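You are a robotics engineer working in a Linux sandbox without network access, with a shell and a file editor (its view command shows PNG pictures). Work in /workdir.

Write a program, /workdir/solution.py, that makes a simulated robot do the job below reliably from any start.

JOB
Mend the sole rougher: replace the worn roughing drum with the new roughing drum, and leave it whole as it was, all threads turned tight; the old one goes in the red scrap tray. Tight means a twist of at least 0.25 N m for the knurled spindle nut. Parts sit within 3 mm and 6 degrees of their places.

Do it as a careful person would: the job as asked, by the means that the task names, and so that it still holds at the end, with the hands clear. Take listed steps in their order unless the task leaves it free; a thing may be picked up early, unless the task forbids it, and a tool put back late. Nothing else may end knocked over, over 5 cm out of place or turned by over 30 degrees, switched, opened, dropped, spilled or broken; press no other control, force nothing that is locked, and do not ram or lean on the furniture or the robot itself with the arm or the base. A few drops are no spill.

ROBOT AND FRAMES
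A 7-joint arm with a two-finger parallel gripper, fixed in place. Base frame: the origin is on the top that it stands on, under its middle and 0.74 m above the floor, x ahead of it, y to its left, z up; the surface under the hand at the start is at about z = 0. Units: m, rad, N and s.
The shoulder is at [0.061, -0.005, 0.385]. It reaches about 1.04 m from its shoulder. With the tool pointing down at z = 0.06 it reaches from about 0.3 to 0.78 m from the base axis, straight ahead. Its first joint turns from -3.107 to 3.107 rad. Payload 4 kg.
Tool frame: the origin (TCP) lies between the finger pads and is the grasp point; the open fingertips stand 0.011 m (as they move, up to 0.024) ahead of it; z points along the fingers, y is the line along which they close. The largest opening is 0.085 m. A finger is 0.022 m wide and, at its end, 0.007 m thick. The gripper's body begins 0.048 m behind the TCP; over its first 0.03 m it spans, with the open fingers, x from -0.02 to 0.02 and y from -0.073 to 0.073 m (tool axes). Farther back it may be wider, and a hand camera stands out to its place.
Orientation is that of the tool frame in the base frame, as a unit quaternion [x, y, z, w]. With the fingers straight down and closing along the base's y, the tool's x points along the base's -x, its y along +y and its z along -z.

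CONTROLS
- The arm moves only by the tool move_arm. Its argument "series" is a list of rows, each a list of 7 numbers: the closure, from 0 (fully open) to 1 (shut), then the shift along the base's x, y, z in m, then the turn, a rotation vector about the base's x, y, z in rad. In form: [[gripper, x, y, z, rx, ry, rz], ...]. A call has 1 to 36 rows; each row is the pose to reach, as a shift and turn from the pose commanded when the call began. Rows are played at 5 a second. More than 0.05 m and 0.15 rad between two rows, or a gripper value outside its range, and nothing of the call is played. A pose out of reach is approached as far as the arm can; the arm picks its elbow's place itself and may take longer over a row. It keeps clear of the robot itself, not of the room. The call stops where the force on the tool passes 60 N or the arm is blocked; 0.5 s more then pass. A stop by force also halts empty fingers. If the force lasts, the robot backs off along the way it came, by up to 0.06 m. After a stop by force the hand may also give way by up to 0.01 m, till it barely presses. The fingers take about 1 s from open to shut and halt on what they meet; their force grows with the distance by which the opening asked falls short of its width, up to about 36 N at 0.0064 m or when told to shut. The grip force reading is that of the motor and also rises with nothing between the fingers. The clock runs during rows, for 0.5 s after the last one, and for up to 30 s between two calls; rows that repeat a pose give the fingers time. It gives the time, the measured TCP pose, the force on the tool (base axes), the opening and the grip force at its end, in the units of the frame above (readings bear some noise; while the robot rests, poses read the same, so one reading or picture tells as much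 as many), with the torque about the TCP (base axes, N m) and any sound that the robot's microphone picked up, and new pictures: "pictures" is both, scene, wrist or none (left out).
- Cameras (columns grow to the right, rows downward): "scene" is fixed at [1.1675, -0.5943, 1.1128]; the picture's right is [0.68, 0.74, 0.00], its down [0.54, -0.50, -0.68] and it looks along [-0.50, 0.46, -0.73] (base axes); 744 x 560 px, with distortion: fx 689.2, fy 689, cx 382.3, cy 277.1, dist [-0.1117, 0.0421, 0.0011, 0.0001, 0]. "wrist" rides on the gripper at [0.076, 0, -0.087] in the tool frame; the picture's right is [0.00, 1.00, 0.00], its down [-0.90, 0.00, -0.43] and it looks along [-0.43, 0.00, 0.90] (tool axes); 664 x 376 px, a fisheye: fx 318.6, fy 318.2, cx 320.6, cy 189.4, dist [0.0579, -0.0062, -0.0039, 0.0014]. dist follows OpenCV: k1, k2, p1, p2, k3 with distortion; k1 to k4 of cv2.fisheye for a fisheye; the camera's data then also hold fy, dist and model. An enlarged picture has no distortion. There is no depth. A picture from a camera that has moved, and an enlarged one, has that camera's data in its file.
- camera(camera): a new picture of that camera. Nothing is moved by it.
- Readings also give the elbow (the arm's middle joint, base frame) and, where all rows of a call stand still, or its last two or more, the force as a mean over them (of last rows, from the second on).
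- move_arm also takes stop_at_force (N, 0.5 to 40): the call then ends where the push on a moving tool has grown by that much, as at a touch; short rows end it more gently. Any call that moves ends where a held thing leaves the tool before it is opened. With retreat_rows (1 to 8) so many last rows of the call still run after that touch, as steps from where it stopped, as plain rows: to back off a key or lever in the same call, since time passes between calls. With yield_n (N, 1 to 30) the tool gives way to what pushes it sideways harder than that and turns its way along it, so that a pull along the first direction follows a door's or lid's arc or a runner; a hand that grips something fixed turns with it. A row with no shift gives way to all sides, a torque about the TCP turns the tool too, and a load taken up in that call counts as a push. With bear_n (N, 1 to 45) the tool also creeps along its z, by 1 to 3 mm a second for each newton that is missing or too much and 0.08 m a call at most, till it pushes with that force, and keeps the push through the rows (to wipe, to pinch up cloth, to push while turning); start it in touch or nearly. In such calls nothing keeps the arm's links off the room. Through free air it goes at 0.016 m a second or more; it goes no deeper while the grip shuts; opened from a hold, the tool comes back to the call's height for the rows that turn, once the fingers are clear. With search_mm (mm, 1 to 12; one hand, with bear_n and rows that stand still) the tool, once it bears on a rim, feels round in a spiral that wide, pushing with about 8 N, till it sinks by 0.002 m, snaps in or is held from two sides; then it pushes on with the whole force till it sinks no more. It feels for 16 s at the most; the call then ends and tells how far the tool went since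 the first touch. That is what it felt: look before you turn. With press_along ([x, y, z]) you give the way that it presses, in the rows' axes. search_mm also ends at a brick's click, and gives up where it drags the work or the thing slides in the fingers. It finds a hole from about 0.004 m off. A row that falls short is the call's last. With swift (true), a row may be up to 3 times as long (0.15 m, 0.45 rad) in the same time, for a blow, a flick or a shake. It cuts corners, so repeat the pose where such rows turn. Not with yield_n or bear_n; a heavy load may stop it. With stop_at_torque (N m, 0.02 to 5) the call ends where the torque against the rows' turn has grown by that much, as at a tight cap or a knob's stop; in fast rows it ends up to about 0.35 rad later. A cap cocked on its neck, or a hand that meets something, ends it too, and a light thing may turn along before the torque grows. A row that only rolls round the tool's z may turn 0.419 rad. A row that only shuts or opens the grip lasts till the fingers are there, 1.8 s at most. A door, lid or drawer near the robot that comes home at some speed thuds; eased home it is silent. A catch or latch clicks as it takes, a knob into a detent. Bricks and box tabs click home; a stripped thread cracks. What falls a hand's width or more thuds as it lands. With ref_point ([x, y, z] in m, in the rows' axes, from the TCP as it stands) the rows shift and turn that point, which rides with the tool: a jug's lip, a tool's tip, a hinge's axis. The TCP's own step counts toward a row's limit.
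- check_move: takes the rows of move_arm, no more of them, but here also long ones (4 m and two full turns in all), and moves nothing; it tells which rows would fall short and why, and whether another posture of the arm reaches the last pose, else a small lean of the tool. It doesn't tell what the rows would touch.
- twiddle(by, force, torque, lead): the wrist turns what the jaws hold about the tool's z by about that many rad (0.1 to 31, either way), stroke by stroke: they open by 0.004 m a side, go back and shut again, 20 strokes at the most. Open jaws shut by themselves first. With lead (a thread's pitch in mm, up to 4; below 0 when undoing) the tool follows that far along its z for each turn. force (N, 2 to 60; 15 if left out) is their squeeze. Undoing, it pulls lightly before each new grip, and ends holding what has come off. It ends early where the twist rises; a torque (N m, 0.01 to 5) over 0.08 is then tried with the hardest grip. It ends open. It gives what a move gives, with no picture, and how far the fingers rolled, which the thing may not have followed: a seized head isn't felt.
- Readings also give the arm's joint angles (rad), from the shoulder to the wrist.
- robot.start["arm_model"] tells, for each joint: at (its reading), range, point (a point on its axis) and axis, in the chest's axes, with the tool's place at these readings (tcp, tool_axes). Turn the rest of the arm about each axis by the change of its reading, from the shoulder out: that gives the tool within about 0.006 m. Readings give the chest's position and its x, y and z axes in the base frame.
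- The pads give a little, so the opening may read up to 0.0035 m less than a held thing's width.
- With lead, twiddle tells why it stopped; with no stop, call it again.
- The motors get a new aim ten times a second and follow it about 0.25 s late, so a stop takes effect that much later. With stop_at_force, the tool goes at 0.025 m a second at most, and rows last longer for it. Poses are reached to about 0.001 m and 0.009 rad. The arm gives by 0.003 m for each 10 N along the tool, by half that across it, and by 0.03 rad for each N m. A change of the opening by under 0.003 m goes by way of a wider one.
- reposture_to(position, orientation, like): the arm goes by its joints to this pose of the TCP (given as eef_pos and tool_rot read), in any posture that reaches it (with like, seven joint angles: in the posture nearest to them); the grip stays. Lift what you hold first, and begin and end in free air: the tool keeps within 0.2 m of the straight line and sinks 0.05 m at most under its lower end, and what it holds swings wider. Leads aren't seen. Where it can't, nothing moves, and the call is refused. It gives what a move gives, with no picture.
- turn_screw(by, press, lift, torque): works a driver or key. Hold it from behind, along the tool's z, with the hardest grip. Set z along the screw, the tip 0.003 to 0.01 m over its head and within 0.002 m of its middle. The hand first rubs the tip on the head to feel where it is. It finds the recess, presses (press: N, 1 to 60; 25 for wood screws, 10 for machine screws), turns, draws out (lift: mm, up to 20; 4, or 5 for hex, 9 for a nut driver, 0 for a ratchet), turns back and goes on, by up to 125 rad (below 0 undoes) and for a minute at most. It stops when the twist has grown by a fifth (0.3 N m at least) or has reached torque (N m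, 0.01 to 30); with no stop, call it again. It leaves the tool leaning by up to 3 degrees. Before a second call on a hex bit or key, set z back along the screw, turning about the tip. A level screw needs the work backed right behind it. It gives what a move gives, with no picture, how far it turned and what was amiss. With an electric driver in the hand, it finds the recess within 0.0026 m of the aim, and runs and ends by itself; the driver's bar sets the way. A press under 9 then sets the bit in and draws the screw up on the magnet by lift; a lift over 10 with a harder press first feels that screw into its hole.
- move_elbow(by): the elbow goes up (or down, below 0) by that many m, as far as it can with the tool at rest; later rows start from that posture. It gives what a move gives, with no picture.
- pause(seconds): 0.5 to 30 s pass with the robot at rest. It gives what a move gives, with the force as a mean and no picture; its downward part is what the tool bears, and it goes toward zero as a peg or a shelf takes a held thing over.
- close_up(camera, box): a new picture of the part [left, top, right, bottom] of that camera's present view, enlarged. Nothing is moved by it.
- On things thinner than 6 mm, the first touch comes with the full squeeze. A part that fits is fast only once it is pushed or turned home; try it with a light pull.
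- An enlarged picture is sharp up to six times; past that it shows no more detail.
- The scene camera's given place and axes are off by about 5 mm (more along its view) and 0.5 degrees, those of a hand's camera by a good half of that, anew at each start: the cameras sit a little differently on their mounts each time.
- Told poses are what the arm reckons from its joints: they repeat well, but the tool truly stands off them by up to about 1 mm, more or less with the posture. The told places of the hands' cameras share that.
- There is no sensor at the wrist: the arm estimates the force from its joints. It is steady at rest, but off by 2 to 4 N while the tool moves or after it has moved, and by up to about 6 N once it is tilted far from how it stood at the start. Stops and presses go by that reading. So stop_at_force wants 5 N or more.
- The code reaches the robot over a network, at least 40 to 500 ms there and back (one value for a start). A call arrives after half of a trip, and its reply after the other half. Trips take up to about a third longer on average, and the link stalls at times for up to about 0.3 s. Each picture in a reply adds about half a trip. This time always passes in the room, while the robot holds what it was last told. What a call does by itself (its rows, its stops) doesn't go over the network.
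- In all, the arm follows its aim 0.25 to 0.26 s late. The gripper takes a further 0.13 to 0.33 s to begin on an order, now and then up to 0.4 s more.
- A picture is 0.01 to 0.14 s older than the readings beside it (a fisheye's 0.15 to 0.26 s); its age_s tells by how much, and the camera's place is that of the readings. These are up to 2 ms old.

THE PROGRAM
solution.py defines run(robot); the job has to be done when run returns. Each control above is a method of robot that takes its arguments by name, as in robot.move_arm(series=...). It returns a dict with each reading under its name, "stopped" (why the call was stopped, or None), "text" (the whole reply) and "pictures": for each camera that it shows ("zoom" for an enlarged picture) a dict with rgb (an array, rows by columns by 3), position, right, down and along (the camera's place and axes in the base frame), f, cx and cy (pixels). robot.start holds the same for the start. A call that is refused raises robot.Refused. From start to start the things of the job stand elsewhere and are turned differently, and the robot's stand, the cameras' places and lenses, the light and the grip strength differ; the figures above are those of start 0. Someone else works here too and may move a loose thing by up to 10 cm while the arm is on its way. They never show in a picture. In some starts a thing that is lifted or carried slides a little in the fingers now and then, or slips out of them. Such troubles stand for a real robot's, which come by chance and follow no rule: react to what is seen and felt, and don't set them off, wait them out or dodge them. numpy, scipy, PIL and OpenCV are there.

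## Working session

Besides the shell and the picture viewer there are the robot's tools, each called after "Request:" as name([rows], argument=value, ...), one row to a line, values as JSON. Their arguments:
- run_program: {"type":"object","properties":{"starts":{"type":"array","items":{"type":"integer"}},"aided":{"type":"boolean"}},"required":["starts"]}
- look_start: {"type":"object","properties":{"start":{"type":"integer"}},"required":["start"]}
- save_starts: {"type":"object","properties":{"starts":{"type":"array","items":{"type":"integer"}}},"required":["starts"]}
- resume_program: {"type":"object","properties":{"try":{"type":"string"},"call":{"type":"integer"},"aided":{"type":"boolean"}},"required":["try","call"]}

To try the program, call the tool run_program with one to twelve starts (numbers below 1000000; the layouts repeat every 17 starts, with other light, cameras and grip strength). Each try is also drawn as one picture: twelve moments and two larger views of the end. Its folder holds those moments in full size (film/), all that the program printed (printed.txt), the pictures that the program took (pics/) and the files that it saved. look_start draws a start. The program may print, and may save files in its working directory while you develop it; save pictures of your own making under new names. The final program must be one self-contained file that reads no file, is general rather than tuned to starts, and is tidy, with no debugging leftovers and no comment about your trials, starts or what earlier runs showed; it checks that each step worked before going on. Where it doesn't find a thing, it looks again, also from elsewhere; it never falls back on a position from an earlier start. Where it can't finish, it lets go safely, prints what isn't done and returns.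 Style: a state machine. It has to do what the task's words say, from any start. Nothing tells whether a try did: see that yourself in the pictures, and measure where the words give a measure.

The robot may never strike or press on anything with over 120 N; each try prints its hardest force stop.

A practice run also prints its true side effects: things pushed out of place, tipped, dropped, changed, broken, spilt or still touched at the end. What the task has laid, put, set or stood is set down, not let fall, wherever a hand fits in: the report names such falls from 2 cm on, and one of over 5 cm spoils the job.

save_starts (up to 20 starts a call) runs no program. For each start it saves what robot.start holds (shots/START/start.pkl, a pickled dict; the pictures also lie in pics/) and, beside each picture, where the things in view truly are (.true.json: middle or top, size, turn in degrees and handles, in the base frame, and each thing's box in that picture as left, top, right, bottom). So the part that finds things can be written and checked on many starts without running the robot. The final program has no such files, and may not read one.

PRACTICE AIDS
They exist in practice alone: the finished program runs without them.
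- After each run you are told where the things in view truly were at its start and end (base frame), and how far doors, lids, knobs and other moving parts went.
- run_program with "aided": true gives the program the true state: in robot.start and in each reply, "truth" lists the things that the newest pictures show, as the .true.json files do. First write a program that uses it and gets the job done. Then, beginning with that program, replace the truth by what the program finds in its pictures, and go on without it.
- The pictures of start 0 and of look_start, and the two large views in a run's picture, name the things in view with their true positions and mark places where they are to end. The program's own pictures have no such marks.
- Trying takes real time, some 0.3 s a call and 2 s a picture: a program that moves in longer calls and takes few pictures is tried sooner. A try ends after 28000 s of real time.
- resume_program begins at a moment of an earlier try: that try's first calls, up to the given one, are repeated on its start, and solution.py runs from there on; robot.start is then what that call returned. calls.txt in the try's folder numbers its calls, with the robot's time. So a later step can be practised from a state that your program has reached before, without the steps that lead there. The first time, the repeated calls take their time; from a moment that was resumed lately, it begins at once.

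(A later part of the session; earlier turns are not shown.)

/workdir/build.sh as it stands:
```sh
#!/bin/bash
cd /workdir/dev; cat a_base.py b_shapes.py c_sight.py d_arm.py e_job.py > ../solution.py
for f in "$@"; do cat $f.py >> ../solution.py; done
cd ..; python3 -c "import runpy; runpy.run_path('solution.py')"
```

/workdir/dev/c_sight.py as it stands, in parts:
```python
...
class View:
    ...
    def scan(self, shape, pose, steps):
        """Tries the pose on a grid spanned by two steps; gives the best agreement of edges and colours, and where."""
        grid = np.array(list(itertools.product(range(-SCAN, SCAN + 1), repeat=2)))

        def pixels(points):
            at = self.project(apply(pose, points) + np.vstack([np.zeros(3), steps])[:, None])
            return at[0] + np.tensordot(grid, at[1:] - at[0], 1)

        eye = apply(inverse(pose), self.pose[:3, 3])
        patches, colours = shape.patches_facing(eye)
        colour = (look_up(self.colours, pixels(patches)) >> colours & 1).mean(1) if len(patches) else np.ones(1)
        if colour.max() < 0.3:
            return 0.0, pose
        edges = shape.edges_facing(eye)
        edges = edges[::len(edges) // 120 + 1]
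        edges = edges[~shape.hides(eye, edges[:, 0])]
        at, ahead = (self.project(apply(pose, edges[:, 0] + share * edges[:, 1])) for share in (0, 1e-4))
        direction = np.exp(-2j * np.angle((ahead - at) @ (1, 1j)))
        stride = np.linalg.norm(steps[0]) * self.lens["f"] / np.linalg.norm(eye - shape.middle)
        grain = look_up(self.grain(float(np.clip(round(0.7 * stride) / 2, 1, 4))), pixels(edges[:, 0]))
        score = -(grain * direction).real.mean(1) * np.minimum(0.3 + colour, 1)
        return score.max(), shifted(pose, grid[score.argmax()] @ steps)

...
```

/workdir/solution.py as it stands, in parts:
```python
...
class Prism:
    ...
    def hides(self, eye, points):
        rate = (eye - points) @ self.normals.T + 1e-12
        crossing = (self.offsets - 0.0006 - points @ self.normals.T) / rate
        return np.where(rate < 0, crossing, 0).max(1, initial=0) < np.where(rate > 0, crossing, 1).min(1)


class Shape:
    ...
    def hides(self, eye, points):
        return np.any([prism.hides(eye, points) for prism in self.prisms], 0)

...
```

```bash
cd /workdir && sed -n 1,340p dev/e_job.py
```

```text
# ---------------------------------------------------------------- the parts and how they are held

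Hold = collections.namedtuple("Hold", "centre width floor headings")
Grasp = collections.namedtuple("Grasp", "cost tool pose hold")
ALL_ROUND = np.arange(24) * np.pi / 12
SQUEEZE = 0.0055
PITCH, THREAD_START = 1.75, 0.138
SNUG, FIRM = 0.35, 1.2  # twists at which screwing stops; the fingers slip on the nut before the second one
TILT_RANGE = (-0.8, 1.05)


@dataclasses.dataclass(eq=False)
class Part:
    name: str
    shape: Shape
    seat: float  # height of its foot on the machine
    holds: list  # the usual one first; the fingertips keep above a hold's floor
    period: float = 0.0  # the least turn about its axis after which it looks the same; 0 for a round part
    tilt: float = 0.0  # the hand's usual tilt, which keeps the palm off the spindle
    reversible: bool = False


guard = Part("guard", GUARD, GUARD_SEAT, [Hold((0, 0.012, 0.137), 0.014, 0.130, (0, np.pi)),
                                         Hold((0, 0.012, 0.137), 0.042, 0.130, (np.pi / 2, -np.pi / 2))], 2 * np.pi)
nut = Part("spindle nut", NUT, 0.128, [Hold((0, 0, 0.011), 0.036, 0.003, ALL_ROUND)], np.pi / 5)
flange = Part("clamp flange", FLANGE, 0.116, [Hold((0, 0, 0.006), 0.0405, 0.002, ALL_ROUND)], reversible=True)
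brush = Part("brass brush", BRUSH, 0.092, [Hold((0, 0, 0.018), 0.0343, 0.0135, ALL_ROUND),
                                           Hold((0, 0, 0.006), 0.070, 0.002, ALL_ROUND)])
spacer = Part("spacer", SPACER, 0.078, [Hold((0, 0, 0.007), 0.0285, 0.002, ALL_ROUND)], reversible=True)
worn_drum, new_drum = (
    Part(name, shape, 0.042, [Hold((0, 0, 0.018), 0.0507, 0.005, ALL_ROUND)], tilt=0.61, reversible=True)
    for name, shape in (("worn drum", WORN_DRUM), ("new drum", NEW_DRUM)))

ASIDE, IN_TRAY, SEATED = "laid aside", "put in the scrap tray", "fitted to the machine"
STACK = [spacer, brush, flange, nut, guard]
STEPS = [*((part, ASIDE) for part in STACK[::-1]), (worn_drum, IN_TRAY), *((part, SEATED) for part in [new_drum, *STACK])]

LEVEL = (0.01, 0.01, 0.001, 0, 0, 0.15)
LOOSE = (0.01, 0.01, 0.01, 0.15, 0.15, 0.15)
GRIPPED = (0.001, 0.001, 0.002, 0.015, 0.015, 0.1)
SEEN, GLIMPSED = 0.42, 0.33


def hand_on(hold, heading, tilt):
    """The tool's pose in the frame of a part that it grips."""
    tool = frame(hold.centre) @ backed(hand_pose((0, 0, 0), heading, tilt), fingertip(hold.width) - hold.width / 7)
    return raised(tool, hold.floor - lowest_fingertip(tool, hold)) if abs(tilt) < 1.1 else tool


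def opening_for(hold):
    return min(WIDEST, hold.width + 0.018)


def lowest_fingertip(tool, hold):
    corners = [(x, y, fingertip(hold.width)) for x in (-0.011, 0.011) for y in (-hold.width / 2, hold.width / 2)]
    return apply(tool, corners)[:, 2].min()


def bottom_of(part, pose):
    return apply(pose, part.shape.points)[:, 2].min()


def turned_over(part, pose):
    return pose @ frame(part.shape.middle, (np.pi, 0, 0)) @ frame(-part.shape.middle)


def swivelled(pose, pivot, turn):
    return frame(pivot, turn) @ frame(-pivot) @ pose


def stances(part, leans, level):
    """The ways in which a part may rest on a level, at some leans of its axis, with its middle over the origin."""
    poses = []
    for lean in leans:
        if part.reversible and lean > np.pi / 2:
            continue
        steep = abs(np.sin(lean)) < 0.01
        rolls = np.arange(8) * np.pi / 4 if part is guard and not steep else [0]
        period = part.period if steep else np.pi if part.reversible and lean == np.pi / 2 else 2 * np.pi
        for turn, roll in itertools.product(turns_of(part.shape, period), rolls):
            pose = turn @ frame(turn=(0, lean, 0)) @ upright(0, 0, 0, roll) @ frame(-part.shape.middle)
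            poses.append(raised(pose, level - bottom_of(part, pose)))
    return poses


# ---------------------------------------------------------------- the job

class State(enum.Enum):
    SURVEY, CHOOSE, APPROACH, GRASP, UNSCREW, LIFT, CARRY, LOWER, SCREW, RELEASE, HUNT, GIVE_UP, FINISH, DONE = range(14)


class Mending:
    """The state machine: each state is the method of its name, and gives the next state."""

    def __init__(self, robot):
        self.arm = Arm(robot)
        self.steps = list(STEPS)
        self.machine = self.tray = self.leaflet = None
        self.scene_shift = np.eye(4)
        self.spots = self.room = None  # places on the table, and how much bare table lies round each
        self.places = {}  # where each part was last seen or put
        self.grip = self.held = None  # the chosen grasp, and the part's pose in the tool frame while it is held
        self.goal = self.setting = None  # where the held part is going, and the pose that it is to have there
        self.failures = []  # tool poses that did not work in this step
        self.troubles, self.tight, self.fallen = 0, False, False

    @property
    def part(self):
        return self.steps[0][0]

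    def run(self):
        state = State.SURVEY
        while state is not State.DONE:
            try:
                state = getattr(self, state.name.lower())()
            except (Setback, self.arm.robot.Refused) as setback:
                state = self.recover(state, setback)

    def recover(self, state, setback):
        print(f"{state.name.lower()} ({self.part.name if self.steps else 'end'}): {setback}")
        self.troubles += 1
        if state in (State.GIVE_UP, State.FINISH):
            return State.FINISH if state is State.GIVE_UP else State.DONE
        if isinstance(setback, Dropped):
            self.places[self.part], self.held, self.fallen = self.arm.tool @ self.held, None, True
        if isinstance(setback, Hindered) and state in (State.APPROACH, State.GRASP):
            self.failures.append(self.grip.tool)
        if self.troubles > 10:
            return State.GIVE_UP
        if state is State.SURVEY:
            return State.SURVEY
        return State.HUNT if self.held is None else State.LIFT

    # ------------------------------------------------------------ what is where

    def bodies(self, without=None):
        fixed = [(BASE, self.machine), (SPINDLE, self.machine), (WALLS, self.machine), (ROBOT_STAND, np.eye(4)),
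                 (TRAY_WALLS, self.tray), (LEAFLET_STAND, self.leaflet)]
        loose = [(part.shape, pose) for part, pose in self.places.items() if part is not without]
        return [(shape, pose) for shape, pose in fixed + loose if pose is not None]

    def on_axis(self, pose):
        return apart(pose, self.machine) < 0.005 and pose[2, 3] > 0.025 and lean_of(pose) < 0.3

    def achieved(self, part, goal):
        pose = self.places[part]
        if goal == IN_TRAY:
            middle = apply(inverse(self.tray) @ pose, part.shape.middle)
            return np.abs(middle[:2]).max() < 0.045 and middle[2] < 0.036
        if goal == ASIDE:
            cramped = self.fallen and self.room_at(pose[None, :3, 3], part)[0] < -0.025
            return lean_of(pose) < 0.1 and pose[2, 3] < 0.003 and not cramped
        seat = raised(self.machine, part.seat)
        turned = abs(wrap(yaw_of(pose) - yaw_of(seat))) if part is guard else 0
        return (np.linalg.norm(pose[:3, 3] - seat[:3, 3]) < 0.003 and max(lean_of(pose), turned) < 0.07
                and (self.tight or part is not nut))

    def room_at(self, spots, part):
        """By how much the part, stood on each spot, would leave more room than the fingers need."""
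        others = [body for body in self.bodies(part) if body[0] is not GUARD] + [(TRAY, self.tray)]
        room = distance_to(others, spots * (1, 1, 0) + 0.003 * UP)
        if part is not guard and guard in self.places:
            room = np.minimum(room, np.linalg.norm(spots[:, :2] - self.places[guard][:2, 3], axis=1) - 0.09)
        return room - self.footprint(part)

    @staticmethod
    def footprint(part):
        return 0.085 if part is guard else part.shape.points[:, 0].max() + 0.03

    def parking_spots(self, part):
        """Free places on the table in easy reach, the best first; the tall guard keeps away from the work."""
        room = np.minimum(self.room - self.footprint(part), self.room_at(self.spots, part))
        reach = np.linalg.norm(self.spots[:, :2] - SHOULDER[:2], axis=1)
        way = np.linalg.norm(self.spots[:, :2] - self.machine[:2, 3], axis=1)
        merit = 10 * np.minimum(room, 0.015) + np.minimum(self.room, 0.09)
        merit -= np.interp(reach, (0, 0.3, 0.37, 0.62, 0.68, 1), (6, 0.2, 0, 0, 0.2, 6))
        if part is guard:
            work = [np.linalg.norm(self.spots[:, :2] - pose[:2, 3], axis=1) for pose in (self.tray, self.places[new_drum])]
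            merit += 0.5 * np.minimum(np.min(work, 0), 0.2) - 0.3 * np.abs(way - 0.3)
        else:
            merit -= 0.3 * way
        for _ in range(10):
            spot = self.spots[merit.argmax()]
            merit[np.linalg.norm(self.spots - spot, axis=1) < 0.04] = -np.inf
            yield frame(spot)

    def map_table(self, views):
        """Finds the bare table round the machine."""
        x, y = np.meshgrid(np.arange(-0.45, 0.45, 0.01), np.arange(-0.32, 0.2, 0.01))
        cells = apply(self.machine, np.column_stack([x.ravel(), y.ravel(), np.zeros(x.size)]))
        votes = np.zeros(x.size)
        for view in views:
            pixels = view.project(cells)
            seen = look_up(view.open, pixels) * ~hidden_by(self.bodies(), view.pose[:3, 3], cells)
            votes += seen * (3.0 * (look_up(view.colours, pixels) >> list(COLOURS).index("table") & 1) - 2)
        bare = np.pad((votes > 0).reshape(x.shape), 1).astype(np.uint8)
        self.spots, self.room = cells, 0.01 * cv2.distanceTransform(bare, cv2.DIST_L2, 5)[1:-1, 1:-1].ravel()

    # ------------------------------------------------------------ looking

    def travel(self, target):
        load = np.zeros((0, 3)) if self.held is None else apply(self.held, self.part.shape.points[::5])
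        self.arm.travel(target, ON_TABLE + self.bodies(), load)

    def look_over(self, position, height, roll, cameras="wrist"):
        """A picture from above a place, or from as near to it as the arm can come in the clear."""
        way = position[:2] - SHOULDER[:2]
        above = SHOULDER[:2] + way * np.clip(np.linalg.norm(way), 0.28, 0.64) / np.linalg.norm(way)
        tool = hand_pose((*above, height), azimuth(position) + roll)
        for _ in range(30 if self.machine is not None else 0):
            if gaps([tool], hand_spheres(WIDEST), self.bodies()).min() < 0.04:
                tool = shifted(tool, 0.08 * (self.machine[:3, 3] + 0.4 * UP - tool[:3, 3]))
        self.travel(tool)
        return self.arm.look(cameras)

    def scene_view(self):
        view = self.arm.view("scene")
        view.pose = self.scene_shift @ view.pose
        return view

    def look_about(self, first):
        """Pictures from above one place on the bench after another, beginning with the given one."""
        if self.machine is None:
            way = first[:2] - SHOULDER[:2]
            places = [np.r_[SHOULDER[:2] + reach * way / np.linalg.norm(way), 0] for reach in (0.3, 0.55)]
        else:
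            grid = apply(self.machine, list(itertools.product((-0.36, -0.12, 0.12, 0.36), (-0.15, 0.1), [0])))
            reach = np.linalg.norm((grid - SHOULDER)[:, :2], axis=1)
            places = sorted(grid[(reach > 0.2) & (reach < 0.8)], key=lambda place: np.linalg.norm(place - first))
        for place in [first, *places]:
            views = [self.look_over(place, 0.38, -1.2), self.look_over(place, 0.38, 1.2, "both")]
            yield place, views + [self.scene_view()]

    def find_machine(self):
        def batches():
            yield [self.arm.view(camera) for camera in ("scene", "wrist") if camera in self.arm.reading["pictures"]]
            yield from (views for _, views in self.look_about(self.arm.aim[:3, 3]))

        for views in batches():
            sighting = best_of(search(MACHINE, [view], turns_of(MACHINE), SHOULDER, 0.85, LEVEL) for view in views)
            if sighting.rating > SEEN:
                return sighting.pose
        raise Setback("the machine is nowhere to be seen")

    def calibrate(self, views):
        """Finds the machine's exact pose together with the error of the wrist camera's mount."""
        stance = upright(0, 0, 0, yaw_of(self.machine))
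        seeming = [search(MACHINE, [view], [stance], self.machine[:3, 3], 0.02, LEVEL) for view in views]
        if min(sighting.rating for sighting in seeming) < 0.25:
            raise Setback("the machine does not show from all sides")
        places = np.array([sighting.pose[:3, 3] * (1, 1, 0) for sighting in seeming])
        axes = np.array([np.hstack([np.eye(3), -view.pose[:3, :3]]) for view in views])
        solved = np.linalg.solve(np.einsum("vij,vik->jk", axes, axes) + np.diag([0, 0, 9, 0.1, 0.1, 0.1]),
                                 np.einsum("vij,vi->j", axes, places))
        for view in views:
            view.pose = view.pose @ frame(solved[3:])
        start = upright(*solved[:2], 0, yaw_of(seeming[0].pose))
        sighting = fit(MACHINE, start, views, (0.003, 0.003, 0.0003, 0, 0, 0.03), (),
                       (0.004,) * 3 + (0.006,) * 3, (6, 5, 4, 3, 2, 2))
        if sighting.rating < SEEN:
            raise Setback("the views of the machine do not agree")
        for view in views:
            view.pose = view.pose @ sighting.mount
        self.machine, self.arm.mount = sighting.pose, self.arm.mount @ frame(solved[3:]) @ sighting.mount

    def find_on_table(self, name, shape, turns, views, around):
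        """Looks for a standing thing in the given pictures, and then from elsewhere."""
        others = [body for body in self.bodies() if body[0] is not TRAY_WALLS or shape is not TRAY]
        for place, views in itertools.chain([(around, views)], self.look_about(around)):
            for batch in [views, *([view] for view in views)]:
                sighting = search(shape, batch, turns, place, 0.55, LEVEL, others)
                if sighting.rating > SEEN:
                    return sighting.pose
        raise Setback(f"the {name} is nowhere to be seen")

    def sight(self, view):
        """Looks for the part where it is believed to be, or as far from there as someone may have pushed it."""
        part, pose = self.part, self.places[self.part]
        standing, threaded = lean_of(pose) < 0.01, self.on_axis(pose)
        turns = turns_of(part.shape, part.period if standing and not (threaded and part is guard) else 0)
        stance = shifted(pose, -pose[:3, 3] * (1, 1, 0))
        doubt = (0.001, 0.001, 0.004, 0.02, 0.02, 0.15) if threaded else LEVEL if standing else np.divide(LOOSE, 4)
        if threaded:
            return best_of(fit(part.shape, pose @ turn, [view], doubt, self.bodies(part)) for turn in turns)
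        for extent in (0.01, 0.13):
            sighting = search(part.shape, [view], [turn @ stance for turn in turns], pose[:3, 3], extent, doubt,
                              self.bodies(part))
            if sighting.rating > 0.65:
                break
        return sighting

    def measure_held(self, view):
        """Finds how the part sits between the fingers now, as it may have slid down or swivelled; tells if it shows."""
        part, tool, centre = self.part, self.arm.tool, self.grip.hold.centre
        before, hinge = tool @ self.held, tool[:3, 1]

        def likelihood(sighting):
            change = np.r_[apply(sighting[1], centre) - apply(before, centre), turn_between(before, sighting[1]) @ hinge]
            return sighting[0] - 0.015 * np.sum((change / (0.003, 0.003, 0.01, 0.1)) ** 2)

        changes = itertools.product(turns_of(part.shape, part.period if part is nut else 0),
                                    np.linspace(-0.12, 0.12, 7 if part is guard else 3), np.linspace(-0.012, 0.004, 5))
        guesses = [raised(swivelled(before @ turn, apply(before, centre), by * hinge), rise) for turn, by, rise in changes]
        scans = sorted((view.scan(part.shape, pose, 0.0005 * tool[:3, :2].T) for pose in guesses), key=likelihood)
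        poses = [before, *(pose for _, pose in scans[-6:])]
        best = max((fit(part.shape, pose, [view], GRIPPED, self.bodies()) for pose in poses), key=likelihood)
        if best.rating > GLIMPSED:
            twist = 0 if part is guard else turn_between(before, best.pose) @ before[:3, 2]
            self.held = inverse(tool) @ best.pose @ frame(turn=-twist * UP)
        return best.rating

    def find_fallen(self, views, around, extent, guesses=()):
        """Looks for the part in any position: on the table, in the tray, on the machine's base, or on the spindle."""
        part, machine = self.part, self.machine[:3, 3]
        stacked = [bottom_of(other, pose) + 2 * other.shape.middle[2] for other, pose in self.places.items()
                   if other not in (part, guard) and self.on_axis(pose)]
        levels = [(0.0, around, extent), (0.015, self.tray[:3, 3], 0.06), (BLOCK_TOP, machine, 0.1),
                  *((level, machine, 0.03) for level in (max(stacked, default=new_drum.seat), SPINDLE_TOP))]
        levels = [(level, *min((around, extent), region, key=lambda square: square[1])) for level, *region in levels
                  if np.abs(region[0] - around)[:2].max() < extent + region[1]]
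        found = [fit(part.shape, pose, views, LOOSE, self.bodies(part), reaches=(9, 6, 4, 3, 2, 2)) for pose in guesses]
        for leans in ((0, np.pi / 2, np.pi), np.radians((25, 55, 125, 155))):
            found += [search(part.shape, views, stances(part, leans, level), *region, LOOSE, self.bodies(part))
                      for level, *region in levels]
            if best_of(found).rating > 0.7:
                break
        return best_of(found)

    def settled(self, pose):
        """The pose, stood exactly upright on the table or centred on the spindle if it nearly is so."""
        part = self.part
        if part.reversible and lean_of(pose) > np.pi / 2:
            pose = turned_over(part, pose)
        if lean_of(pose) < 0.12 and abs(pose[2, 3]) < 0.004:
            return upright(*pose[:2, 3], 0, yaw_of(pose))
        if self.on_axis(pose) and part is not guard:
            return upright(*self.machine[:2, 3], pose[2, 3], yaw_of(pose))
        return pose
```

```bash
cd /workdir && sed -n 341,670p dev/e_job.py; cat dev/z_log.py dev/z_drop.py dev/z_guard.py; cat tr.sh seg.sh
```

```text
    # ------------------------------------------------------------ planning

    def cheapest(self, options, lift):
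        """The grasp with the least cost, once reach, nearness to other things and earlier failures count in."""
        bodies, rated = self.bodies(self.part), []
        spheres = {hold.width: hand_spheres(opening_for(hold)) for hold in self.part.holds}
        for option in options:
            tool = option.tool
            cost = option.cost + max(strain(pose) for pose in (tool, backed(tool, 0.12), raised(tool, lift)))
            cost += sum(2 for pose in self.failures if apart(pose, tool) < 0.02
                        and np.linalg.norm(turn_between(pose, tool)) < 0.3)
            if cost < np.inf and gaps([tool], spheres[option.hold.width], ON_TABLE).min() > -0.001:
                rated.append(option._replace(cost=cost))
        best = None
        for option in sorted(rated, key=lambda option: option.cost):
            if best is not None and option.cost > best.cost:
                break
            sweep = [move(option.tool, by) for move in (backed, raised) for by in (0, 0.015, 0.035, 0.06, 0.09, 0.12)]
            gap = gaps(sweep, spheres[option.hold.width], bodies)
            cost = option.cost + 1500 * (np.maximum(0, 0.015 - gap) ** 2).sum()
            if gap.min() > -0.003 and (best is None or cost < best.cost):
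                best = option._replace(cost=cost)
        return best

    def destination(self):
        part, goal = self.steps[0]
        return raised(self.tray, TRAY_FLOOR) if goal == IN_TRAY else raised(self.machine, part.seat)

    def best_setting(self, place, hold, tool_for):
        """The easiest turn at which to set the part on a place; tool_for gives the tool's pose for a pose of the part."""
        keyed = self.part is guard
        yaws = [0] if keyed and self.on_axis(place) else wrap(ALL_ROUND)
        settings = [upright(*place[:3, 3], yaw_of(self.machine) + yaw) for yaw in yaws]
        options = [Grasp(keyed * abs(yaw), tool_for(setting), setting, hold) for yaw, setting in zip(yaws, settings)]
        return self.cheapest(options, self.hover_height(place))

    def upright_grasps(self):
        """The ways to grip the standing part, at a cost that counts in how well they serve at its destination."""
        part, pose = self.part, self.places[self.part]
        for hold, extra, sign in itertools.product(part.holds, (0, 0.3, 0.6), (1, -1)):
            tilt, onward = sign * (part.tilt + extra), 0.0
            for heading in hold.headings:
                grip = hand_on(hold, heading, tilt)
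                if (self.steps[0][1] != ASIDE or part is guard) and (part is guard or heading == 0):
                    best = self.best_setting(self.destination(), hold, lambda setting: setting @ grip)
                    onward = 6.0 if best is None else best.cost
                cost = 3 * (hold is not part.holds[0]) + 4 * extra + 2 * (tilt < 0) + onward
                yield Grasp(cost + 4 * abs(tilt - np.clip(tilt, *TILT_RANGE)), pose @ grip, pose, hold)

    def askew_grasps(self):
        """The ways to grip a part that is not upright, best such that it can be set down erect."""
        part, seen = self.part, self.places[self.part]
        poses = [seen, turned_over(part, seen)] if part.reversible else [seen]
        for pose, hold, tilt in itertools.product(poses, part.holds, np.arange(-2.6, 2.65, 0.1)):
            for heading in hold.headings:
                tool = pose @ hand_on(hold, heading, tilt)
                if tool[2, 2] < -0.25 and tool[2, 0] > -0.75 and abs(tool[2, 1]) < 0.7:
                    tool = raised(tool, max(0.0, bottom_of(part, pose) + 0.0015 - lowest_fingertip(tool, hold)))
                    cost = 12 * abs(tilt - np.clip(tilt, *TILT_RANGE)) + 3 * abs(tool[2, 1]) + 0.5 * abs(tilt)
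                    unsuited = part is brush and (hold is part.holds[0]) == (abs(tilt) > 1.1)
                    yield Grasp(cost + 30 * unsuited, tool, pose, hold)

    def plan_grasp(self):
        pose = self.places[self.part]
        options = self.upright_grasps() if lean_of(pose) < 0.3 else self.askew_grasps()
        self.grip = self.cheapest(options, self.hover_height(pose))
        if self.grip is None:
            raise Setback("it cannot be reached")

    def placing(self, setting):
        """The tool's pose that gives the held part its setting, or comes as near to that as the hand can tilt."""
        tool, hold = setting @ inverse(self.held), self.grip.hold
        heading, tilt = heading_of(tool), np.arctan2(tool[2, 0], -tool[2, 2])
        screwing = self.part is nut and self.goal == SEATED
        palm = np.array([sphere for sphere in hand_spheres(hold.width) if sphere[2] < -0.05])
        if screwing or abs(tilt) > 1.3 or gaps([tool], palm, ON_TABLE).min() < 0.004:
            for lesser in [0] if screwing else np.linspace(np.clip(tilt, -1.3, 1.3), 0, 30):
                tool = hand_pose((0, 0, 0), heading, lesser)
                pose = tool @ self.held
                tool = shifted(tool, setting[:3, 3] - (*pose[:2, 3], bottom_of(self.part, pose)))
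                if gaps([tool], palm, ON_TABLE).min() > 0.004:
                    break
        return raised(tool, max(0.0, 0.0005 - lowest_fingertip(tool, hold)))

    def plan_setting(self):
        """Chooses where and at which turn the held part goes down, and gives the tool's pose for that."""
        part, goal = self.steps[0]
        grip = inverse(self.grip.pose) @ self.grip.tool
        tilt = np.arccos(np.clip(-grip[2, 2], -1, 1))
        fit_for_goal = self.grip.hold is part.holds[0] and lean_of(self.grip.pose) < 0.3
        fit_for_goal &= part is not nut or (tilt < 0.1 and lean_of(frame(turn=(np.pi, 0, 0)) @ self.held) < 0.12)
        choices = [(goal, self.destination())] if goal != ASIDE and fit_for_goal else []
        for self.goal, place in choices + [(ASIDE, spot) for spot in self.parking_spots(part)]:
            best = self.best_setting(place, self.grip.hold, self.placing)
            if best is not None:
                self.setting = best.pose
                return best.tool
        raise Setback("there is no place to put it")

    def hover_height(self, place):
        """How far over its place a part has to be before it may move sideways."""
        return SPINDLE_TOP + 0.032 - place[2, 3] if apart(place, self.machine) < 0.06 else 0.055

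    # ------------------------------------------------------------ the states

    def survey(self):
        self.machine, self.places = None, {}
        self.machine = self.find_machine()
        self.places = {guard: raised(self.machine, guard.seat)}
        middle = self.machine[:3, 3]
        tour = ((0.38, -np.pi / 2), (0.26, -np.pi / 2), (0.26, 0), (0.26, np.pi / 2), (0.38, np.pi / 2), (0.38, 0))
        views = [self.look_over(middle, height, roll, "both" if k == 5 else "wrist") for k, (height, roll) in enumerate(tour)]
        self.calibrate(views)
        self.places = {part: raised(self.machine, part.seat) for part in [worn_drum, *STACK]}
        wide = [views[0], *views[4:]]
        stance = upright(0, 0, 0, yaw_of(self.machine))
        seeming = search(MACHINE, [self.arm.view("scene")], [stance], middle, 0.03, LEVEL)
        if seeming.rating > SEEN:
            self.scene_shift = self.machine @ inverse(seeming.pose)
            wide.append(self.scene_view())
        behind = apply(self.machine, (0, 0.25, 0))
        leaflet = search(LEAFLET, wide, [upright(0, 0, 0, yaw) @ stance for yaw in np.arange(-0.56, 0.6, 0.07)],
                         behind, 0.35, LEVEL, self.bodies())
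        self.leaflet = leaflet.pose if leaflet.rating > 0.25 else None
        self.tray = self.find_on_table("scrap tray", TRAY, turns_of(TRAY, np.pi / 2), wide, middle)
        self.places[new_drum] = self.find_on_table(new_drum.name, NEW_DRUM, [np.eye(4)], wide, middle)
        self.map_table(views)
        return State.CHOOSE

    def choose(self):
        """Goes on to the first step that is not done; what has fallen into its place is set down there again."""
        while self.steps and self.achieved(*self.steps[0]):
            if self.fallen and self.steps[0][1] != ASIDE and self.troubles < 6:
                break
            self.steps.pop(0)
            self.troubles, self.failures, self.fallen = 0, [], False
        return State.APPROACH if self.steps else State.FINISH

    def approach(self):
        """Comes down on a loose part in two stages and looks at each, as it may be moved meanwhile."""
        part = self.part
        for _ in range(5):
            self.plan_grasp()
            self.arm.width = opening_for(self.grip.hold)
            if self.on_axis(self.places[part]):
                self.travel(backed(self.grip.tool, 0.04 + max(0.0, SPINDLE_TOP - self.grip.tool[2, 3])))
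                return State.GRASP
            self.travel(backed(self.grip.tool, 0.12))
            if self.home_in(0.12, 0.01) and self.home_in(0.04, 0.004):
                return State.GRASP
            self.arm.line(backed(self.grip.tool, 0.12))
        raise Setback("it does not keep still")

    def home_in(self, distance, tolerance):
        """Looks from a distance behind the grasp; corrects that if the part is near where it was, and tells if it is."""
        part = self.part
        self.arm.line(backed(self.grip.tool, distance))
        believed, sighting = self.places[part], self.sight(self.arm.look())
        if sighting.rating < SEEN:
            raise Setback("it is not where it was")
        self.places[part] = found = self.settled(sighting.pose)
        change = found @ inverse(believed)
        if part is not guard:
            pivot, moved = (apply(pose, part.shape.middle) for pose in (believed, found))
            change = shifted(swivelled(np.eye(4), pivot, np.cross(believed[:3, 2], found[:3, 2])), moved - pivot)
        if apart(found, believed) > tolerance or np.linalg.norm(turn_between(np.eye(4), change)) > 0.2:
            return False
        self.grip = self.grip._replace(tool=change @ self.grip.tool, pose=change @ self.grip.pose)
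        return True

    def grasp(self):
        tool, hold = self.grip.tool, self.grip.hold
        self.arm.line(backed(tool, 0.03))
        if self.arm.press_to(tool, 8) and np.linalg.norm((self.arm.aim - tool)[:3, 3]) > 0.002:
            self.failures.append(tool)
            raise Setback("the fingers have met something")
        if self.part is nut and self.on_axis(self.grip.pose):
            return State.UNSCREW
        return self.close_on(hold.width - SQUEEZE, inverse(tool) @ self.grip.pose)

    def close_on(self, width, held):
        self.arm.set_fingers(width)
        if abs(self.arm.reading["opening"] - self.grip.hold.width) > 0.004:
            self.failures.append(self.grip.tool)
            raise Setback("the fingers have not closed on it")
        self.arm.held_width, self.held, self.fallen = self.grip.hold.width, held, False
        del self.places[self.part]
        return State.LIFT

    def unscrew(self):
        self.tight, options = False, {}
        for _ in range(5):
            why = self.arm.twiddle(by=-25, force=20, lead=-0.85 * PITCH, **options)
            if "come off" in why:
                return self.close_on(self.grip.hold.width - 0.0072, inverse(self.grip.tool) @ self.grip.pose)
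            options = {"torque": 1.5} if why else {}
        raise Setback("it does not come off")

    def lift(self):
        pose = self.arm.aim @ self.held
        foot = frame((*pose[:2, 3], bottom_of(self.part, pose)))
        rise = self.hover_height(foot) if foot[2, 3] < SPINDLE_TOP + 0.03 else 0.0
        self.arm.line(raised(self.arm.aim, rise), 0.015)
        return State.CARRY

    def carry(self):
        """Takes the part over its place, and looks at how it is held and, at the tray, where that now stands."""
        for _ in range(5):
            tool = self.plan_setting()
            if self.goal != IN_TRAY:
                self.travel(raised(tool, self.hover_height(self.setting)))
                self.measure_held(self.arm.look())
                if np.linalg.norm(turn_between(tool, self.placing(self.setting))) < 0.08:
                    return State.LOWER
                continue
            self.travel(raised(tool, 0.14))
            for height in (0.14, 0.06):
                self.arm.line(raised(self.placing(self.setting), height))
                view = self.arm.look()
                self.measure_held(view)
                before, self.tray = self.tray, self.sight_tray(view)
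                self.setting[:2, 3] = self.tray[:2, 3]
                if apart(before, self.tray) > 0.01:
                    break
            else:
                return State.LOWER
        raise Setback("it, or its place, does not keep still")

    def sight_tray(self, view):
        turns, around = turns_of(TRAY, np.pi / 2), self.tray[:3, 3]
        others = [body for body in self.bodies() if body[0] is not TRAY_WALLS]
        sighting = search(TRAY, [view], turns, around, 0.13, LEVEL, [*others, (self.part.shape, self.arm.tool @ self.held)])
        return sighting.pose if sighting.rating > SEEN else self.find_on_table("scrap tray", TRAY, turns, [], around)

    def lower(self):
        """Lowers the part till it rests, and makes sure that it has come all the way down."""
        part, fitting = self.part, self.goal == SEATED
        rest = THREAD_START if part is nut and fitting else self.setting[2, 3]
        tool = raised(self.placing(self.setting), rest - self.setting[2, 3])
        self.arm.line(raised(tool, 0.015 + (SPINDLE_TOP - rest if fitting else 0)))
        for _ in range(4):
            if not self.arm.press_to(raised(tool, -0.009), 12 if fitting else 8):
                break
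            short = self.arm.aim[2, 3] - tool[2, 3]
            if short > 0.0025 and self.measure_held(self.arm.look()) > GLIMPSED:
                short = bottom_of(part, self.arm.tool @ self.held) - rest
            if short < (0.003 if fitting else 0.008):
                return State.SCREW if part is nut and fitting else State.RELEASE
            if not fitting:
                break
            self.arm.feel_down()
            tool = shifted(tool, (self.arm.aim - tool)[:3, 3] * (1, 1, 0))
        self.failures.append(tool)
        raise Setback("it has not come to rest in its place")

    def screw(self):
        start, why = self.arm.aim[2, 3], ""
        self.held, self.arm.held_width, self.places[nut] = None, None, self.setting
        while not why and start - self.arm.aim[2, 3] < SPINDLE_TOP - nut.seat + 0.002:
            why = self.arm.twiddle(by=25, force=30, lead=PITCH, torque=SNUG)
        self.tight = "torque asked for" in why and start - self.arm.aim[2, 3] > 0.005
        if self.tight:
            self.arm.twiddle(by=2, force=60, torque=FIRM)
        return State.RELEASE

    def release(self):
        """Lets go, backs off and looks at where the part has come to lie."""
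        part = self.part
        toppling = self.held is not None and lean_of(self.arm.aim @ self.held) > 0.3
        self.places[part], self.held = self.setting, None
        self.arm.set_fingers(self.grip.hold.width + 0.014)
        self.arm.line(backed(self.arm.aim, 0.07), 0.015)
        if toppling:
            return State.HUNT
        sighting = self.sight(self.arm.look())
        if sighting.rating < SEEN:
            raise Setback("it is not seen where it was put")
        self.places[part] = self.settled(sighting.pose) if self.goal != IN_TRAY else sighting.pose
        if self.goal == self.steps[0][1] and not self.achieved(*self.steps[0]):
            raise Setback("it does not sit as it should")
        return State.CHOOSE

    def hunt(self):
        """Looks for a part whose place is in doubt: from high above, and then from close by and from two sides."""
        part = self.part
        self.arm.set_fingers(max(self.arm.width, self.arm.reading["opening"] + 0.012))
        self.arm.rise(min(0.3, self.arm.aim[2, 3] + 0.07))
        lost = self.places[part][:3, 3]
        self.places[part] = frame(lost * (1, 1, 0)) if part is guard else self.places[part]
        self.arm.width = WIDEST
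        for place, views in self.look_about(lost):
            rough = self.find_fallen(views, place, 0.3)
            if rough.rating < 0.3:
                continue
            self.places[part], middle = rough.pose, apply(rough.pose, part.shape.middle)
            views = [self.look_over(middle, middle[2] + part.shape.radius + 0.09, roll) for roll in (1.3, 0, -1.3)]
            exact = self.find_fallen(views, middle, 0.015, [rough.pose, turned_over(part, rough.pose)])
            if exact.rating > SEEN:
                self.places[part] = self.settled(exact.pose)
                return State.CHOOSE
        print(f"The {part.name} is nowhere to be seen.")
        return State.GIVE_UP

    def give_up(self):
        """Sets down whatever is still held."""
        if self.held is not None:
            self.steps.insert(0, (self.part, ASIDE))
            try:
                for state in (self.lift, self.carry, self.lower, self.release):
                    state()
            finally:
                self.steps.pop(0)
        return State.FINISH

    def finish(self):
        for part, goal in self.steps:
            print(f"Not done: the {part.name} is not {goal}.")
        if not self.steps:
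            print("The sole rougher is mended.")
        self.arm.set_fingers(max(self.arm.width, self.arm.reading["opening"] + 0.012))
        self.arm.rise(0.34)
        return State.DONE


def run(robot):
    Mending(robot).run()


# ---- DEV ONLY
import json as _json, time as _time, pickle as _pickle
np.set_printoptions(precision=1,suppress=True,linewidth=200)
_N={'guard':'spindle guard','spindle nut':'knurled spindle nut','clamp flange':'clamp flange','brass brush':'brass brush','spacer':'spindle spacer','worn drum':'worn roughing drum','new drum':'new roughing drum'}
_LIMIT=400
class _Tap:
    def __init__(s,r):
        s.r=r; s.start=r.start; s.Refused=r.Refused; s.log=[]; s.tag='start'; s.n=0; s.out=open('trace.txt','w'); s.truth=None; s.note(r.start)
    def note(s,x):
        if x.get('pictures'):
            s.truth=x.get('truth')
            s.log.append(dict(tag=s.tag,call=s.n,tool=frame(x['eef_pos'],Rotation.from_quat(x['tool_rot']).as_rotvec()).tolist(),w=x['opening'],cams=list(x['pictures']),truth=x.get('truth')))
            _json.dump(s.log,open('log.json','w'))
    def say(s,*a): print(*a,file=s.out,flush=True)
    def __getattr__(s,name):
        def call(**k):
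            assert s.n<_LIMIT,'too many calls'
            x=getattr(s.r,name)(**k); s.n+=1; s.note(x)
            extra=[l[:150] for l in x['text'].split('\n') if l and not l.startswith('joints allow') and l.split(':')[0] not in ('mean force','time_s','eef_pos','tool_rot','contact_force','moment','opening','grasp_force','joint angles','elbow','chest position','chest axes')]
            s.say(f"  {s.n} {name}[{len(k.get('series',[]))}{' '+k['pictures'] if 'pictures' in k else ''}] t={x['time_s']} p={x['eef_pos']} F={x['contact_force']} w={x['opening']} g={x['grasp_force']} q={np.round(x['joint angles'],2).tolist()}",extra or '')
            return x
        return call
    def err(s,part,pose):
        if pose is None: return 'none'
        for t in s.truth or []:
            if t['name']==_N[part.name]:
                return f"err={(apply(pose,part.shape.middle)-t['centre'])*1e3} lean={np.degrees(lean_of(pose)):.1f}/{t['tilt']}"+(f" yaw={np.degrees(wrap((yaw_of(pose)-np.radians(t['yaw']))*2*np.pi/part.period))*part.period/2/np.pi:.1f}" if part.period else '')
        return f'at={pose[:3,3]*1e3} lean={np.degrees(lean_of(pose)):.1f}'
def _wrap(cls,name,before=None,after=None):
    f=getattr(cls,name)
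    def g(self,*a,**k):
        if before: before(self,*a)
        r=f(self,*a,**k)
        if after: after(self,r,*a)
        return r
    setattr(cls,name,g)
def _hook(tap):
    for st in State:
        if st is not State.DONE:
            def b(m,st=st):
                tap.tag=st.name.lower()+' '+(m.part.name if m.steps else ''); tap.say('STATE',tap.tag,m.steps[0][1] if m.steps else '')
                if st is State.GRASP: tap.say('  grip cost %.2f'%m.grip.cost,np.round(joints_for(m.grip.tool),2).tolist())
            _wrap(Mending,st.name.lower(),b)
    _wrap(Mending,'sight',lambda m,v:dump('sight',m,v),lambda m,r,v:tap.say(f'  SIGHT {tap.tag} {r.rating:.2f}',tap.err(m.part,r.pose)))
    def bf(m,views,*a): dump('fallen',m,None,views=[(v.lens,v.pose,v.open) for v in views],args=a)
    _wrap(Mending,'find_fallen',bf,lambda m,r,*a:(tap.say(f'  FALLEN {tap.tag} {r.rating:.2f}',tap.err(m.part,r.pose)),))
    def dump(kind,m,v,**k):
        pic={a:b for a,b in m.arm.reading['pictures']['wrist'].items()}
        _pickle.dump(dict(pic=pic,tool=m.arm.tool,w=m.arm.reading['opening'],mount=m.arm.mount,part=m.part.name,goal=m.steps[0][1],tag=tap.tag,call=tap.n,truth=tap.truth,machine=m.machine,tray=m.tray,leaflet=m.leaflet,places={p.name:q for p,q in m.places.items()},hold=int(m.grip is not None and m.grip.hold is not m.part.holds[0]),**k),open(f'{kind}_{tap.n:03d}.pkl','wb'))
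    def bh(m,v): m._h=m.held; dump('held',m,v,held=m.held)
    _wrap(Mending,'measure_held',bh,lambda m,r,v:tap.say(f'  HELD {tap.tag} {r:.2f} shift={(m.held-m._h)[:3,3]*1e3}',tap.err(m.part,m.arm.tool@m.held)))
    _wrap(Mending,'calibrate',None,lambda m,r,v:tap.say('  CAL',m.machine[:3,3]*1e3,'%.2f'%np.degrees(yaw_of(m.machine)),m.arm.mount[:3,3]*1e3,np.round(np.degrees(turn_between(np.eye(4),m.arm.mount)),2).tolist(),tap.err(guard,raised(m.machine,.034))))
    _wrap(Mending,'survey',None,lambda m,r:tap.say('  SURVEY tray',m.tray[:3,3]*1e3,'leaflet',None if m.leaflet is None else m.leaflet[:3,3]*1e3,'drum',m.places[new_drum][:3,3]*1e3))
    _wrap(Mending,'recover',lambda m,st,e:(tap.say('SETBACK',st,repr(e)),print('call',tap.n,end=' ')))
    _wrap(Arm,'unwind',lambda a,h:tap.say('  UNWIND'))
def run(robot):
    tap=_Tap(robot); _hook(tap); m=Mending(tap); m.run(); tap.say('END',m.steps==[]); print('cpu %.0f'%_time.process_time())

# ---- DEV ONLY: deliberate drops
_LIMIT=900
_run0=run
_ODDS=lambda part: 0.0 if part is guard else 0.6
_PHASES=(.3,.6,.1)
def run(robot):
    rng=np.random.default_rng(int(abs(robot.start['pictures']['scene']['position'][0])*1e6))
    st=dict(m=None,plan={},arm=None)
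    play0=Arm.play
    def armed(name):
        f=getattr(Mending,name)
        def g(m):
            st['m']=m; key=len(m.steps)
            if key not in st['plan']: st['plan'][key]=rng.choice(['lift','carry','lower'],p=_PHASES) if rng.random()<_ODDS(m.part) else None
            st['arm']=name if st['plan'][key]==name else None
            try: return f(m)
            finally: st['arm']=None
        setattr(Mending,name,g)
    for n in ('lift','carry','lower'): armed(n)
    def play(a,poses,**o):
        if st['arm'] and a.held_width and (len(poses)>2 or st['arm']=='lower'):
            name=st['arm']; st['arm']=None; st['plan'][len(st['m'].steps)]=None
            k=int(rng.integers(max(1,int(.6*len(poses))) if name=='lift' else 1,len(poses)+1)); play0(a,poses[:k],**o)
            w=a.held_width; a.set_fingers(w+.006); print('DROP',name,st['m'].part.name,np.round(a.aim[:3,3],3).tolist(),end=' ')
            raise Dropped('let fall')
        return play0(a,poses,**o)
    Arm.play=play
    _run0(robot)
STEPS=[(guard,ASIDE),(guard,SEATED)]*3
_ODDS=lambda part:1.0
_PHASES=(.45,.4,.15)
#!/bin/bash
grep -v '^  [0-9]* \(move_arm\|twiddle\|reposture\)' $1/trace.txt | grep -v '^STATE \(choose\|lift\|carry\|grasp\|release\|lower\)' | cut -c1-${2:-200}
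#!/bin/bash
# seg.sh run from to
awk -v a=$2 -v b=$3 '/^  [0-9]+ /{n=$1} n>=a && n<=b' $1/trace.txt | grep -v '^STATE choose' | sed 's/stopped in row \([0-9]*\): the force on the tool changed.*/TOUCH \1/' | ( [ -z "$4" ] && sed 's/ q=\[[^]]*\]//' || cat ) | cut -c1-330
```

```bash
cd /workdir && python3 - <<'E'
import re
p='dev/c_sight.py'; s=open(p).read()
s=s.replace("""        edges = edges[~shape.hides(eye, edges[:, 0])]
        at, ahead""","""        edges = edges[~shape.hides(eye, edges[:, 0])]
        if not len(edges):
            return 0.0, pose
        at, ahead""")
open(p,'w').write(s)
E
./build.sh && awk 'length>120{print FILENAME": "FNR": "length}' dev/{a_base,b_shapes,c_sight,d_arm,e_job}.py; wc solution.py
```

```text
dev/d_arm.py: 72: 121
dev/e_job.py: 38: 122
dev/e_job.py: 91: 121
dev/e_job.py: 180: 123
dev/e_job.py: 300: 121
dev/e_job.py: 305: 123
dev/e_job.py: 371: 122
dev/e_job.py: 453: 126
dev/e_job.py: 496: 121
dev/e_job.py: 573: 124
 1336  8154 69012 solution.py
```

Request:
run_program(starts=[204,205,206,207,208,209])

```text
start 204: the program ran to its end; ended at 794 s after 286 calls; force stops 0; side effects: none; picture: runs/026_start204/film.png
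truly, at the start (base frame, m): new roughing drum middle [0.633, -0.118, 0.018], turned -74.0 degrees; brass brush middle [0.47, -0.005, 0.104], turned 0.0 degrees; clamp flange middle [0.47, -0.005, 0.122], turned 0.0 degrees; spindle guard middle [0.47, 0.008, 0.107], turned 0.0 degrees; knurled spindle nut middle [0.47, -0.005, 0.137], turned 0.0 degrees; worn roughing drum middle [0.47, -0.005, 0.06], turned 0.0 degrees; red scrap tray top [0.72, 0.052, 0.004], turned 14.0 degrees
truly, at the end (base frame, m): new roughing drum middle [0.633, -0.118, 0.018], turned -74.0 degrees; spindle spacer middle [0.631, -0.196, 0.007], turned -45.0 degrees; brass brush middle [0.439, 0.124, 0.012], turned 16.0 degrees; clamp flange middle [0.518, 0.124, 0.006], turned 45.0 degrees; spindle guard middle [0.4, -0.154, 0.073], turned 0.0 degrees; knurled spindle nut middle [0.562, -0.176, 0.009], turned 165.0 degrees; worn roughing drum middle [0.724, 0.051, 0.022], turned 31.0 degrees; red scrap tray top [0.722, 0.052, 0.004], turned 14.0 degrees; red scrap tray middle [0.722, 0.052, 0.02], turned 14.0 degrees
approach (new drum): it is not where it was
approach (new drum): it is not where it was
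approach (new drum): it is not where it was
approach (new drum): it is not where it was
approach (new drum): it is not where it was
approach (new drum): it is not where it was
approach (new drum): it is not where it was
approach (new drum): it is not where it was
approach (new drum): it is not where it was
approach (new drum): it is not where it was
approach (new drum): it is not where it was
Not done: the new drum is not fitted to the machine.
Not done: the spacer is not fitted to the machine.
Not done: the brass brush is not fitted to the machine.
Not done: the clamp flange is not fitted to the machine.
Not done: the spindle nut is not fitted to the machine.
Not done: the guard is not fitted to the machine.

start 205: the program ran to its end; ended at 1194 s after 226 calls; force stops 0; side effects: ro nut on the floor; picture: runs/026_start205/film.png
truly, at the start (base frame, m): new roughing drum middle [0.505, -0.136, 0.018], turned -64.0 degrees; brass brush middle [0.37, -0.005, 0.104], turned 0.0 degrees; clamp flange middle [0.37, -0.005, 0.122], turned 0.0 degrees; spindle guard middle [0.37, 0.008, 0.107], turned 0.0 degrees; knurled spindle nut middle [0.37, -0.005, 0.137], turned 0.0 degrees; worn roughing drum middle [0.37, -0.005, 0.06], turned 0.0 degrees; red scrap tray top [0.742, -0.086, 0.004], turned 27.0 degrees
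truly, at the end (base frame, m): new roughing drum middle [0.505, -0.136, 0.018], turned -64.0 degrees; brass brush middle [0.37, -0.005, 0.104], turned 0.0 degrees; clamp flange middle [0.37, -0.005, 0.122], turned 0.0 degrees; spindle guard middle [0.681, 0.088, 0.073], turned 0.0 degrees; knurled spindle nut middle [0.028, -0.765, -0.722], turned -74.0 degrees; worn roughing drum middle [0.37, -0.005, 0.06], turned 0.0 degrees; red scrap tray top [0.742, -0.086, 0.004], turned 27.0 degrees; leaflet middle [0.36, 0.201, 0.133], turned 2.0 degrees
carry (spindle nut): it has left the fingers
approach (spindle nut): it cannot be reached
approach (spindle nut): it cannot be reached
approach (spindle nut): it cannot be reached
approach (spindle nut): it cannot be reached
approach (spindle nut): it cannot be reached
approach (spindle nut): it is not where it was
approach (spindle nut): it cannot be reached
approach (spindle nut): it cannot be reached
approach (spindle nut): it cannot be reached
approach (spindle nut): it cannot be reached
Not done: the spindle nut is not laid aside.
Not done: the clamp flange is not laid aside.
Not done: the brass brush is not laid aside.
Not done: the spacer is not laid aside.
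Not done: the worn drum is not put in the scrap tray.
Not done: the new drum is not fitted to the machine.
Not done: the spacer is not fitted to the machine.
Not done: the brass brush is not fitted to the machine.
Not done: the clamp flange is not fitted to the machine.
Not done: the spindle nut is not fitted to the machine.
Not done: the guard is not fitted to the machine.

start 206: the program ran to its end; ended at 925 s after 288 calls; force stops 0; side effects: none; picture: runs/026_start206/film.png
truly, at the start (base frame, m): new roughing drum middle [0.466, -0.184, 0.018], turned 53.0 degrees; brass brush middle [0.37, -0.055, 0.104], turned 0.0 degrees; clamp flange middle [0.37, -0.055, 0.122], turned 0.0 degrees; spindle guard middle [0.37, -0.042, 0.107], turned 0.0 degrees; knurled spindle nut middle [0.37, -0.055, 0.137], turned 0.0 degrees; worn roughing drum middle [0.37, -0.055, 0.06], turned 0.0 degrees; red scrap tray top [0.64, -0.065, 0.004], turned 23.0 degrees; leaflet middle [0.371, 0.216, 0.133], turned 0.0 degrees
truly, at the end (base frame, m): new roughing drum middle [0.37, -0.055, 0.06], turned 144.0 degrees; brass brush middle [0.37, -0.055, 0.104], turned -3.0 degrees; clamp flange middle [0.37, -0.055, 0.122], turned -2.0 degrees; spindle guard middle [0.371, -0.042, 0.107], turned 0.0 degrees; knurled spindle nut middle [0.37, -0.055, 0.137], turned 32.0 degrees; worn roughing drum middle [0.641, -0.065, 0.022], turned 135.0 degrees; red scrap tray top [0.64, -0.064, 0.004], turned 23.0 degrees; leaflet middle [0.371, 0.216, 0.133], turned 0.0 degrees; red scrap tray middle [0.64, -0.064, 0.02], turned 23.0 degrees
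carry (new drum): it has left the fingers
lift (spindle nut): it has left the fingers
The sole rougher is mended.

start 207: the program ran to its end; ended at 726 s after 196 calls; force stops 0; side effects: none; picture: runs/026_start207/film.png
truly, at the start (base frame, m): new roughing drum middle [0.43, 0.142, 0.018], turned -99.0 degrees; brass brush middle [0.53, 0.005, 0.104], turned -180.0 degrees; clamp flange middle [0.53, 0.005, 0.122], turned -180.0 degrees; spindle guard middle [0.53, -0.008, 0.107], turned 180.0 degrees; knurled spindle nut middle [0.53, 0.005, 0.137], turned -180.0 degrees; worn roughing drum middle [0.53, 0.005, 0.06], turned -180.0 degrees; red scrap tray top [0.327, 0.002, 0.004], turned 167.0 degrees; leaflet middle [0.467, -0.277, 0.133], turned -165.0 degrees; red scrap tray middle [0.327, 0.002, 0.02], turned 167.0 degrees
truly, at the end (base frame, m): new roughing drum middle [0.53, 0.005, 0.06], turned 171.0 degrees; brass brush middle [0.53, 0.005, 0.104], turned 166.0 degrees; clamp flange middle [0.529, 0.005, 0.122], turned 180.0 degrees; spindle guard middle [0.53, -0.008, 0.107], turned 180.0 degrees; knurled spindle nut middle [0.53, 0.005, 0.137], turned -35.0 degrees; worn roughing drum middle [0.327, 0.003, 0.022], turned -60.0 degrees; red scrap tray top [0.327, 0.002, 0.004], turned 167.0 degrees; leaflet middle [0.467, -0.277, 0.133], turned -165.0 degrees; red scrap tray middle [0.327, 0.002, 0.02], turned 167.0 degrees
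The sole rougher is mended.

start 208: the program ran to its end; ended at 785 s after 214 calls; force stops 0; side effects: none; picture: runs/026_start208/film.png
truly, at the start (base frame, m): new roughing drum middle [0.329, 0.013, 0.018], turned -68.0 degrees; brass brush middle [0.48, -0.145, 0.104], turned -180.0 degrees; clamp flange middle [0.48, -0.145, 0.122], turned -180.0 degrees; spindle guard middle [0.48, -0.158, 0.107], turned 180.0 degrees; knurled spindle nut middle [0.48, -0.145, 0.137], turned -180.0 degrees; worn roughing drum middle [0.48, -0.145, 0.06], turned -180.0 degrees; red scrap tray top [0.238, -0.232, 0.004], turned 165.0 degrees; leaflet middle [0.611, -0.367, 0.133], turned 171.0 degrees; red scrap tray middle [0.238, -0.232, 0.02], turned 165.0 degrees
truly, at the end (base frame, m): new roughing drum middle [0.48, -0.145, 0.06], turned -112.0 degrees; brass brush middle [0.48, -0.145, 0.104], turned 164.0 degrees; clamp flange middle [0.48, -0.145, 0.122], turned 176.0 degrees; spindle guard middle [0.48, -0.158, 0.107], turned -180.0 degrees; knurled spindle nut middle [0.48, -0.145, 0.137], turned -37.0 degrees; worn roughing drum middle [0.238, -0.235, 0.022], turned 120.0 degrees; red scrap tray top [0.237, -0.231, 0.004], turned 165.0 degrees; leaflet middle [0.611, -0.367, 0.133], turned 171.0 degrees; red scrap tray middle [0.237, -0.231, 0.02], turned 165.0 degrees
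lift (spacer): it has left the fingers
The sole rougher is mended.

start 209: the program ran to its end; ended at 795 s after 214 calls; force stops 0; side effects: none; picture: runs/026_start209/film.png
truly, at the start (base frame, m): new roughing drum middle [0.202, -0.403, 0.018], turned -38.0 degrees; brass brush middle [0.005, -0.53, 0.104], turned 90.0 degrees; clamp flange middle [0.005, -0.53, 0.122], turned 90.0 degrees; spindle guard middle [-0.008, -0.53, 0.107], turned 90.0 degrees; knurled spindle nut middle [0.005, -0.53, 0.137], turned 90.0 degrees; worn roughing drum middle [0.005, -0.53, 0.06], turned 90.0 degrees; red scrap tray top [0.01, -0.33, 0.004], turned 100.0 degrees; red scrap tray middle [0.01, -0.33, 0.02], turned 100.0 degrees
truly, at the end (base frame, m): new roughing drum middle [0.005, -0.53, 0.06], turned -140.0 degrees; brass brush middle [0.005, -0.53, 0.104], turned 88.0 degrees; clamp flange middle [0.005, -0.53, 0.122], turned 16.0 degrees; spindle guard middle [-0.008, -0.53, 0.107], turned 90.0 degrees; knurled spindle nut middle [0.005, -0.53, 0.137], turned -126.0 degrees; worn roughing drum middle [0.011, -0.331, 0.022], turned 180.0 degrees; red scrap tray top [0.01, -0.33, 0.004], turned 100.0 degrees; leaflet middle [-0.24, -0.649, 0.133], turned 81.0 degrees; red scrap tray middle [0.01, -0.33, 0.02], turned 100.0 degrees
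lift (spacer): it has left the fingers
The sole rougher is mended.
```

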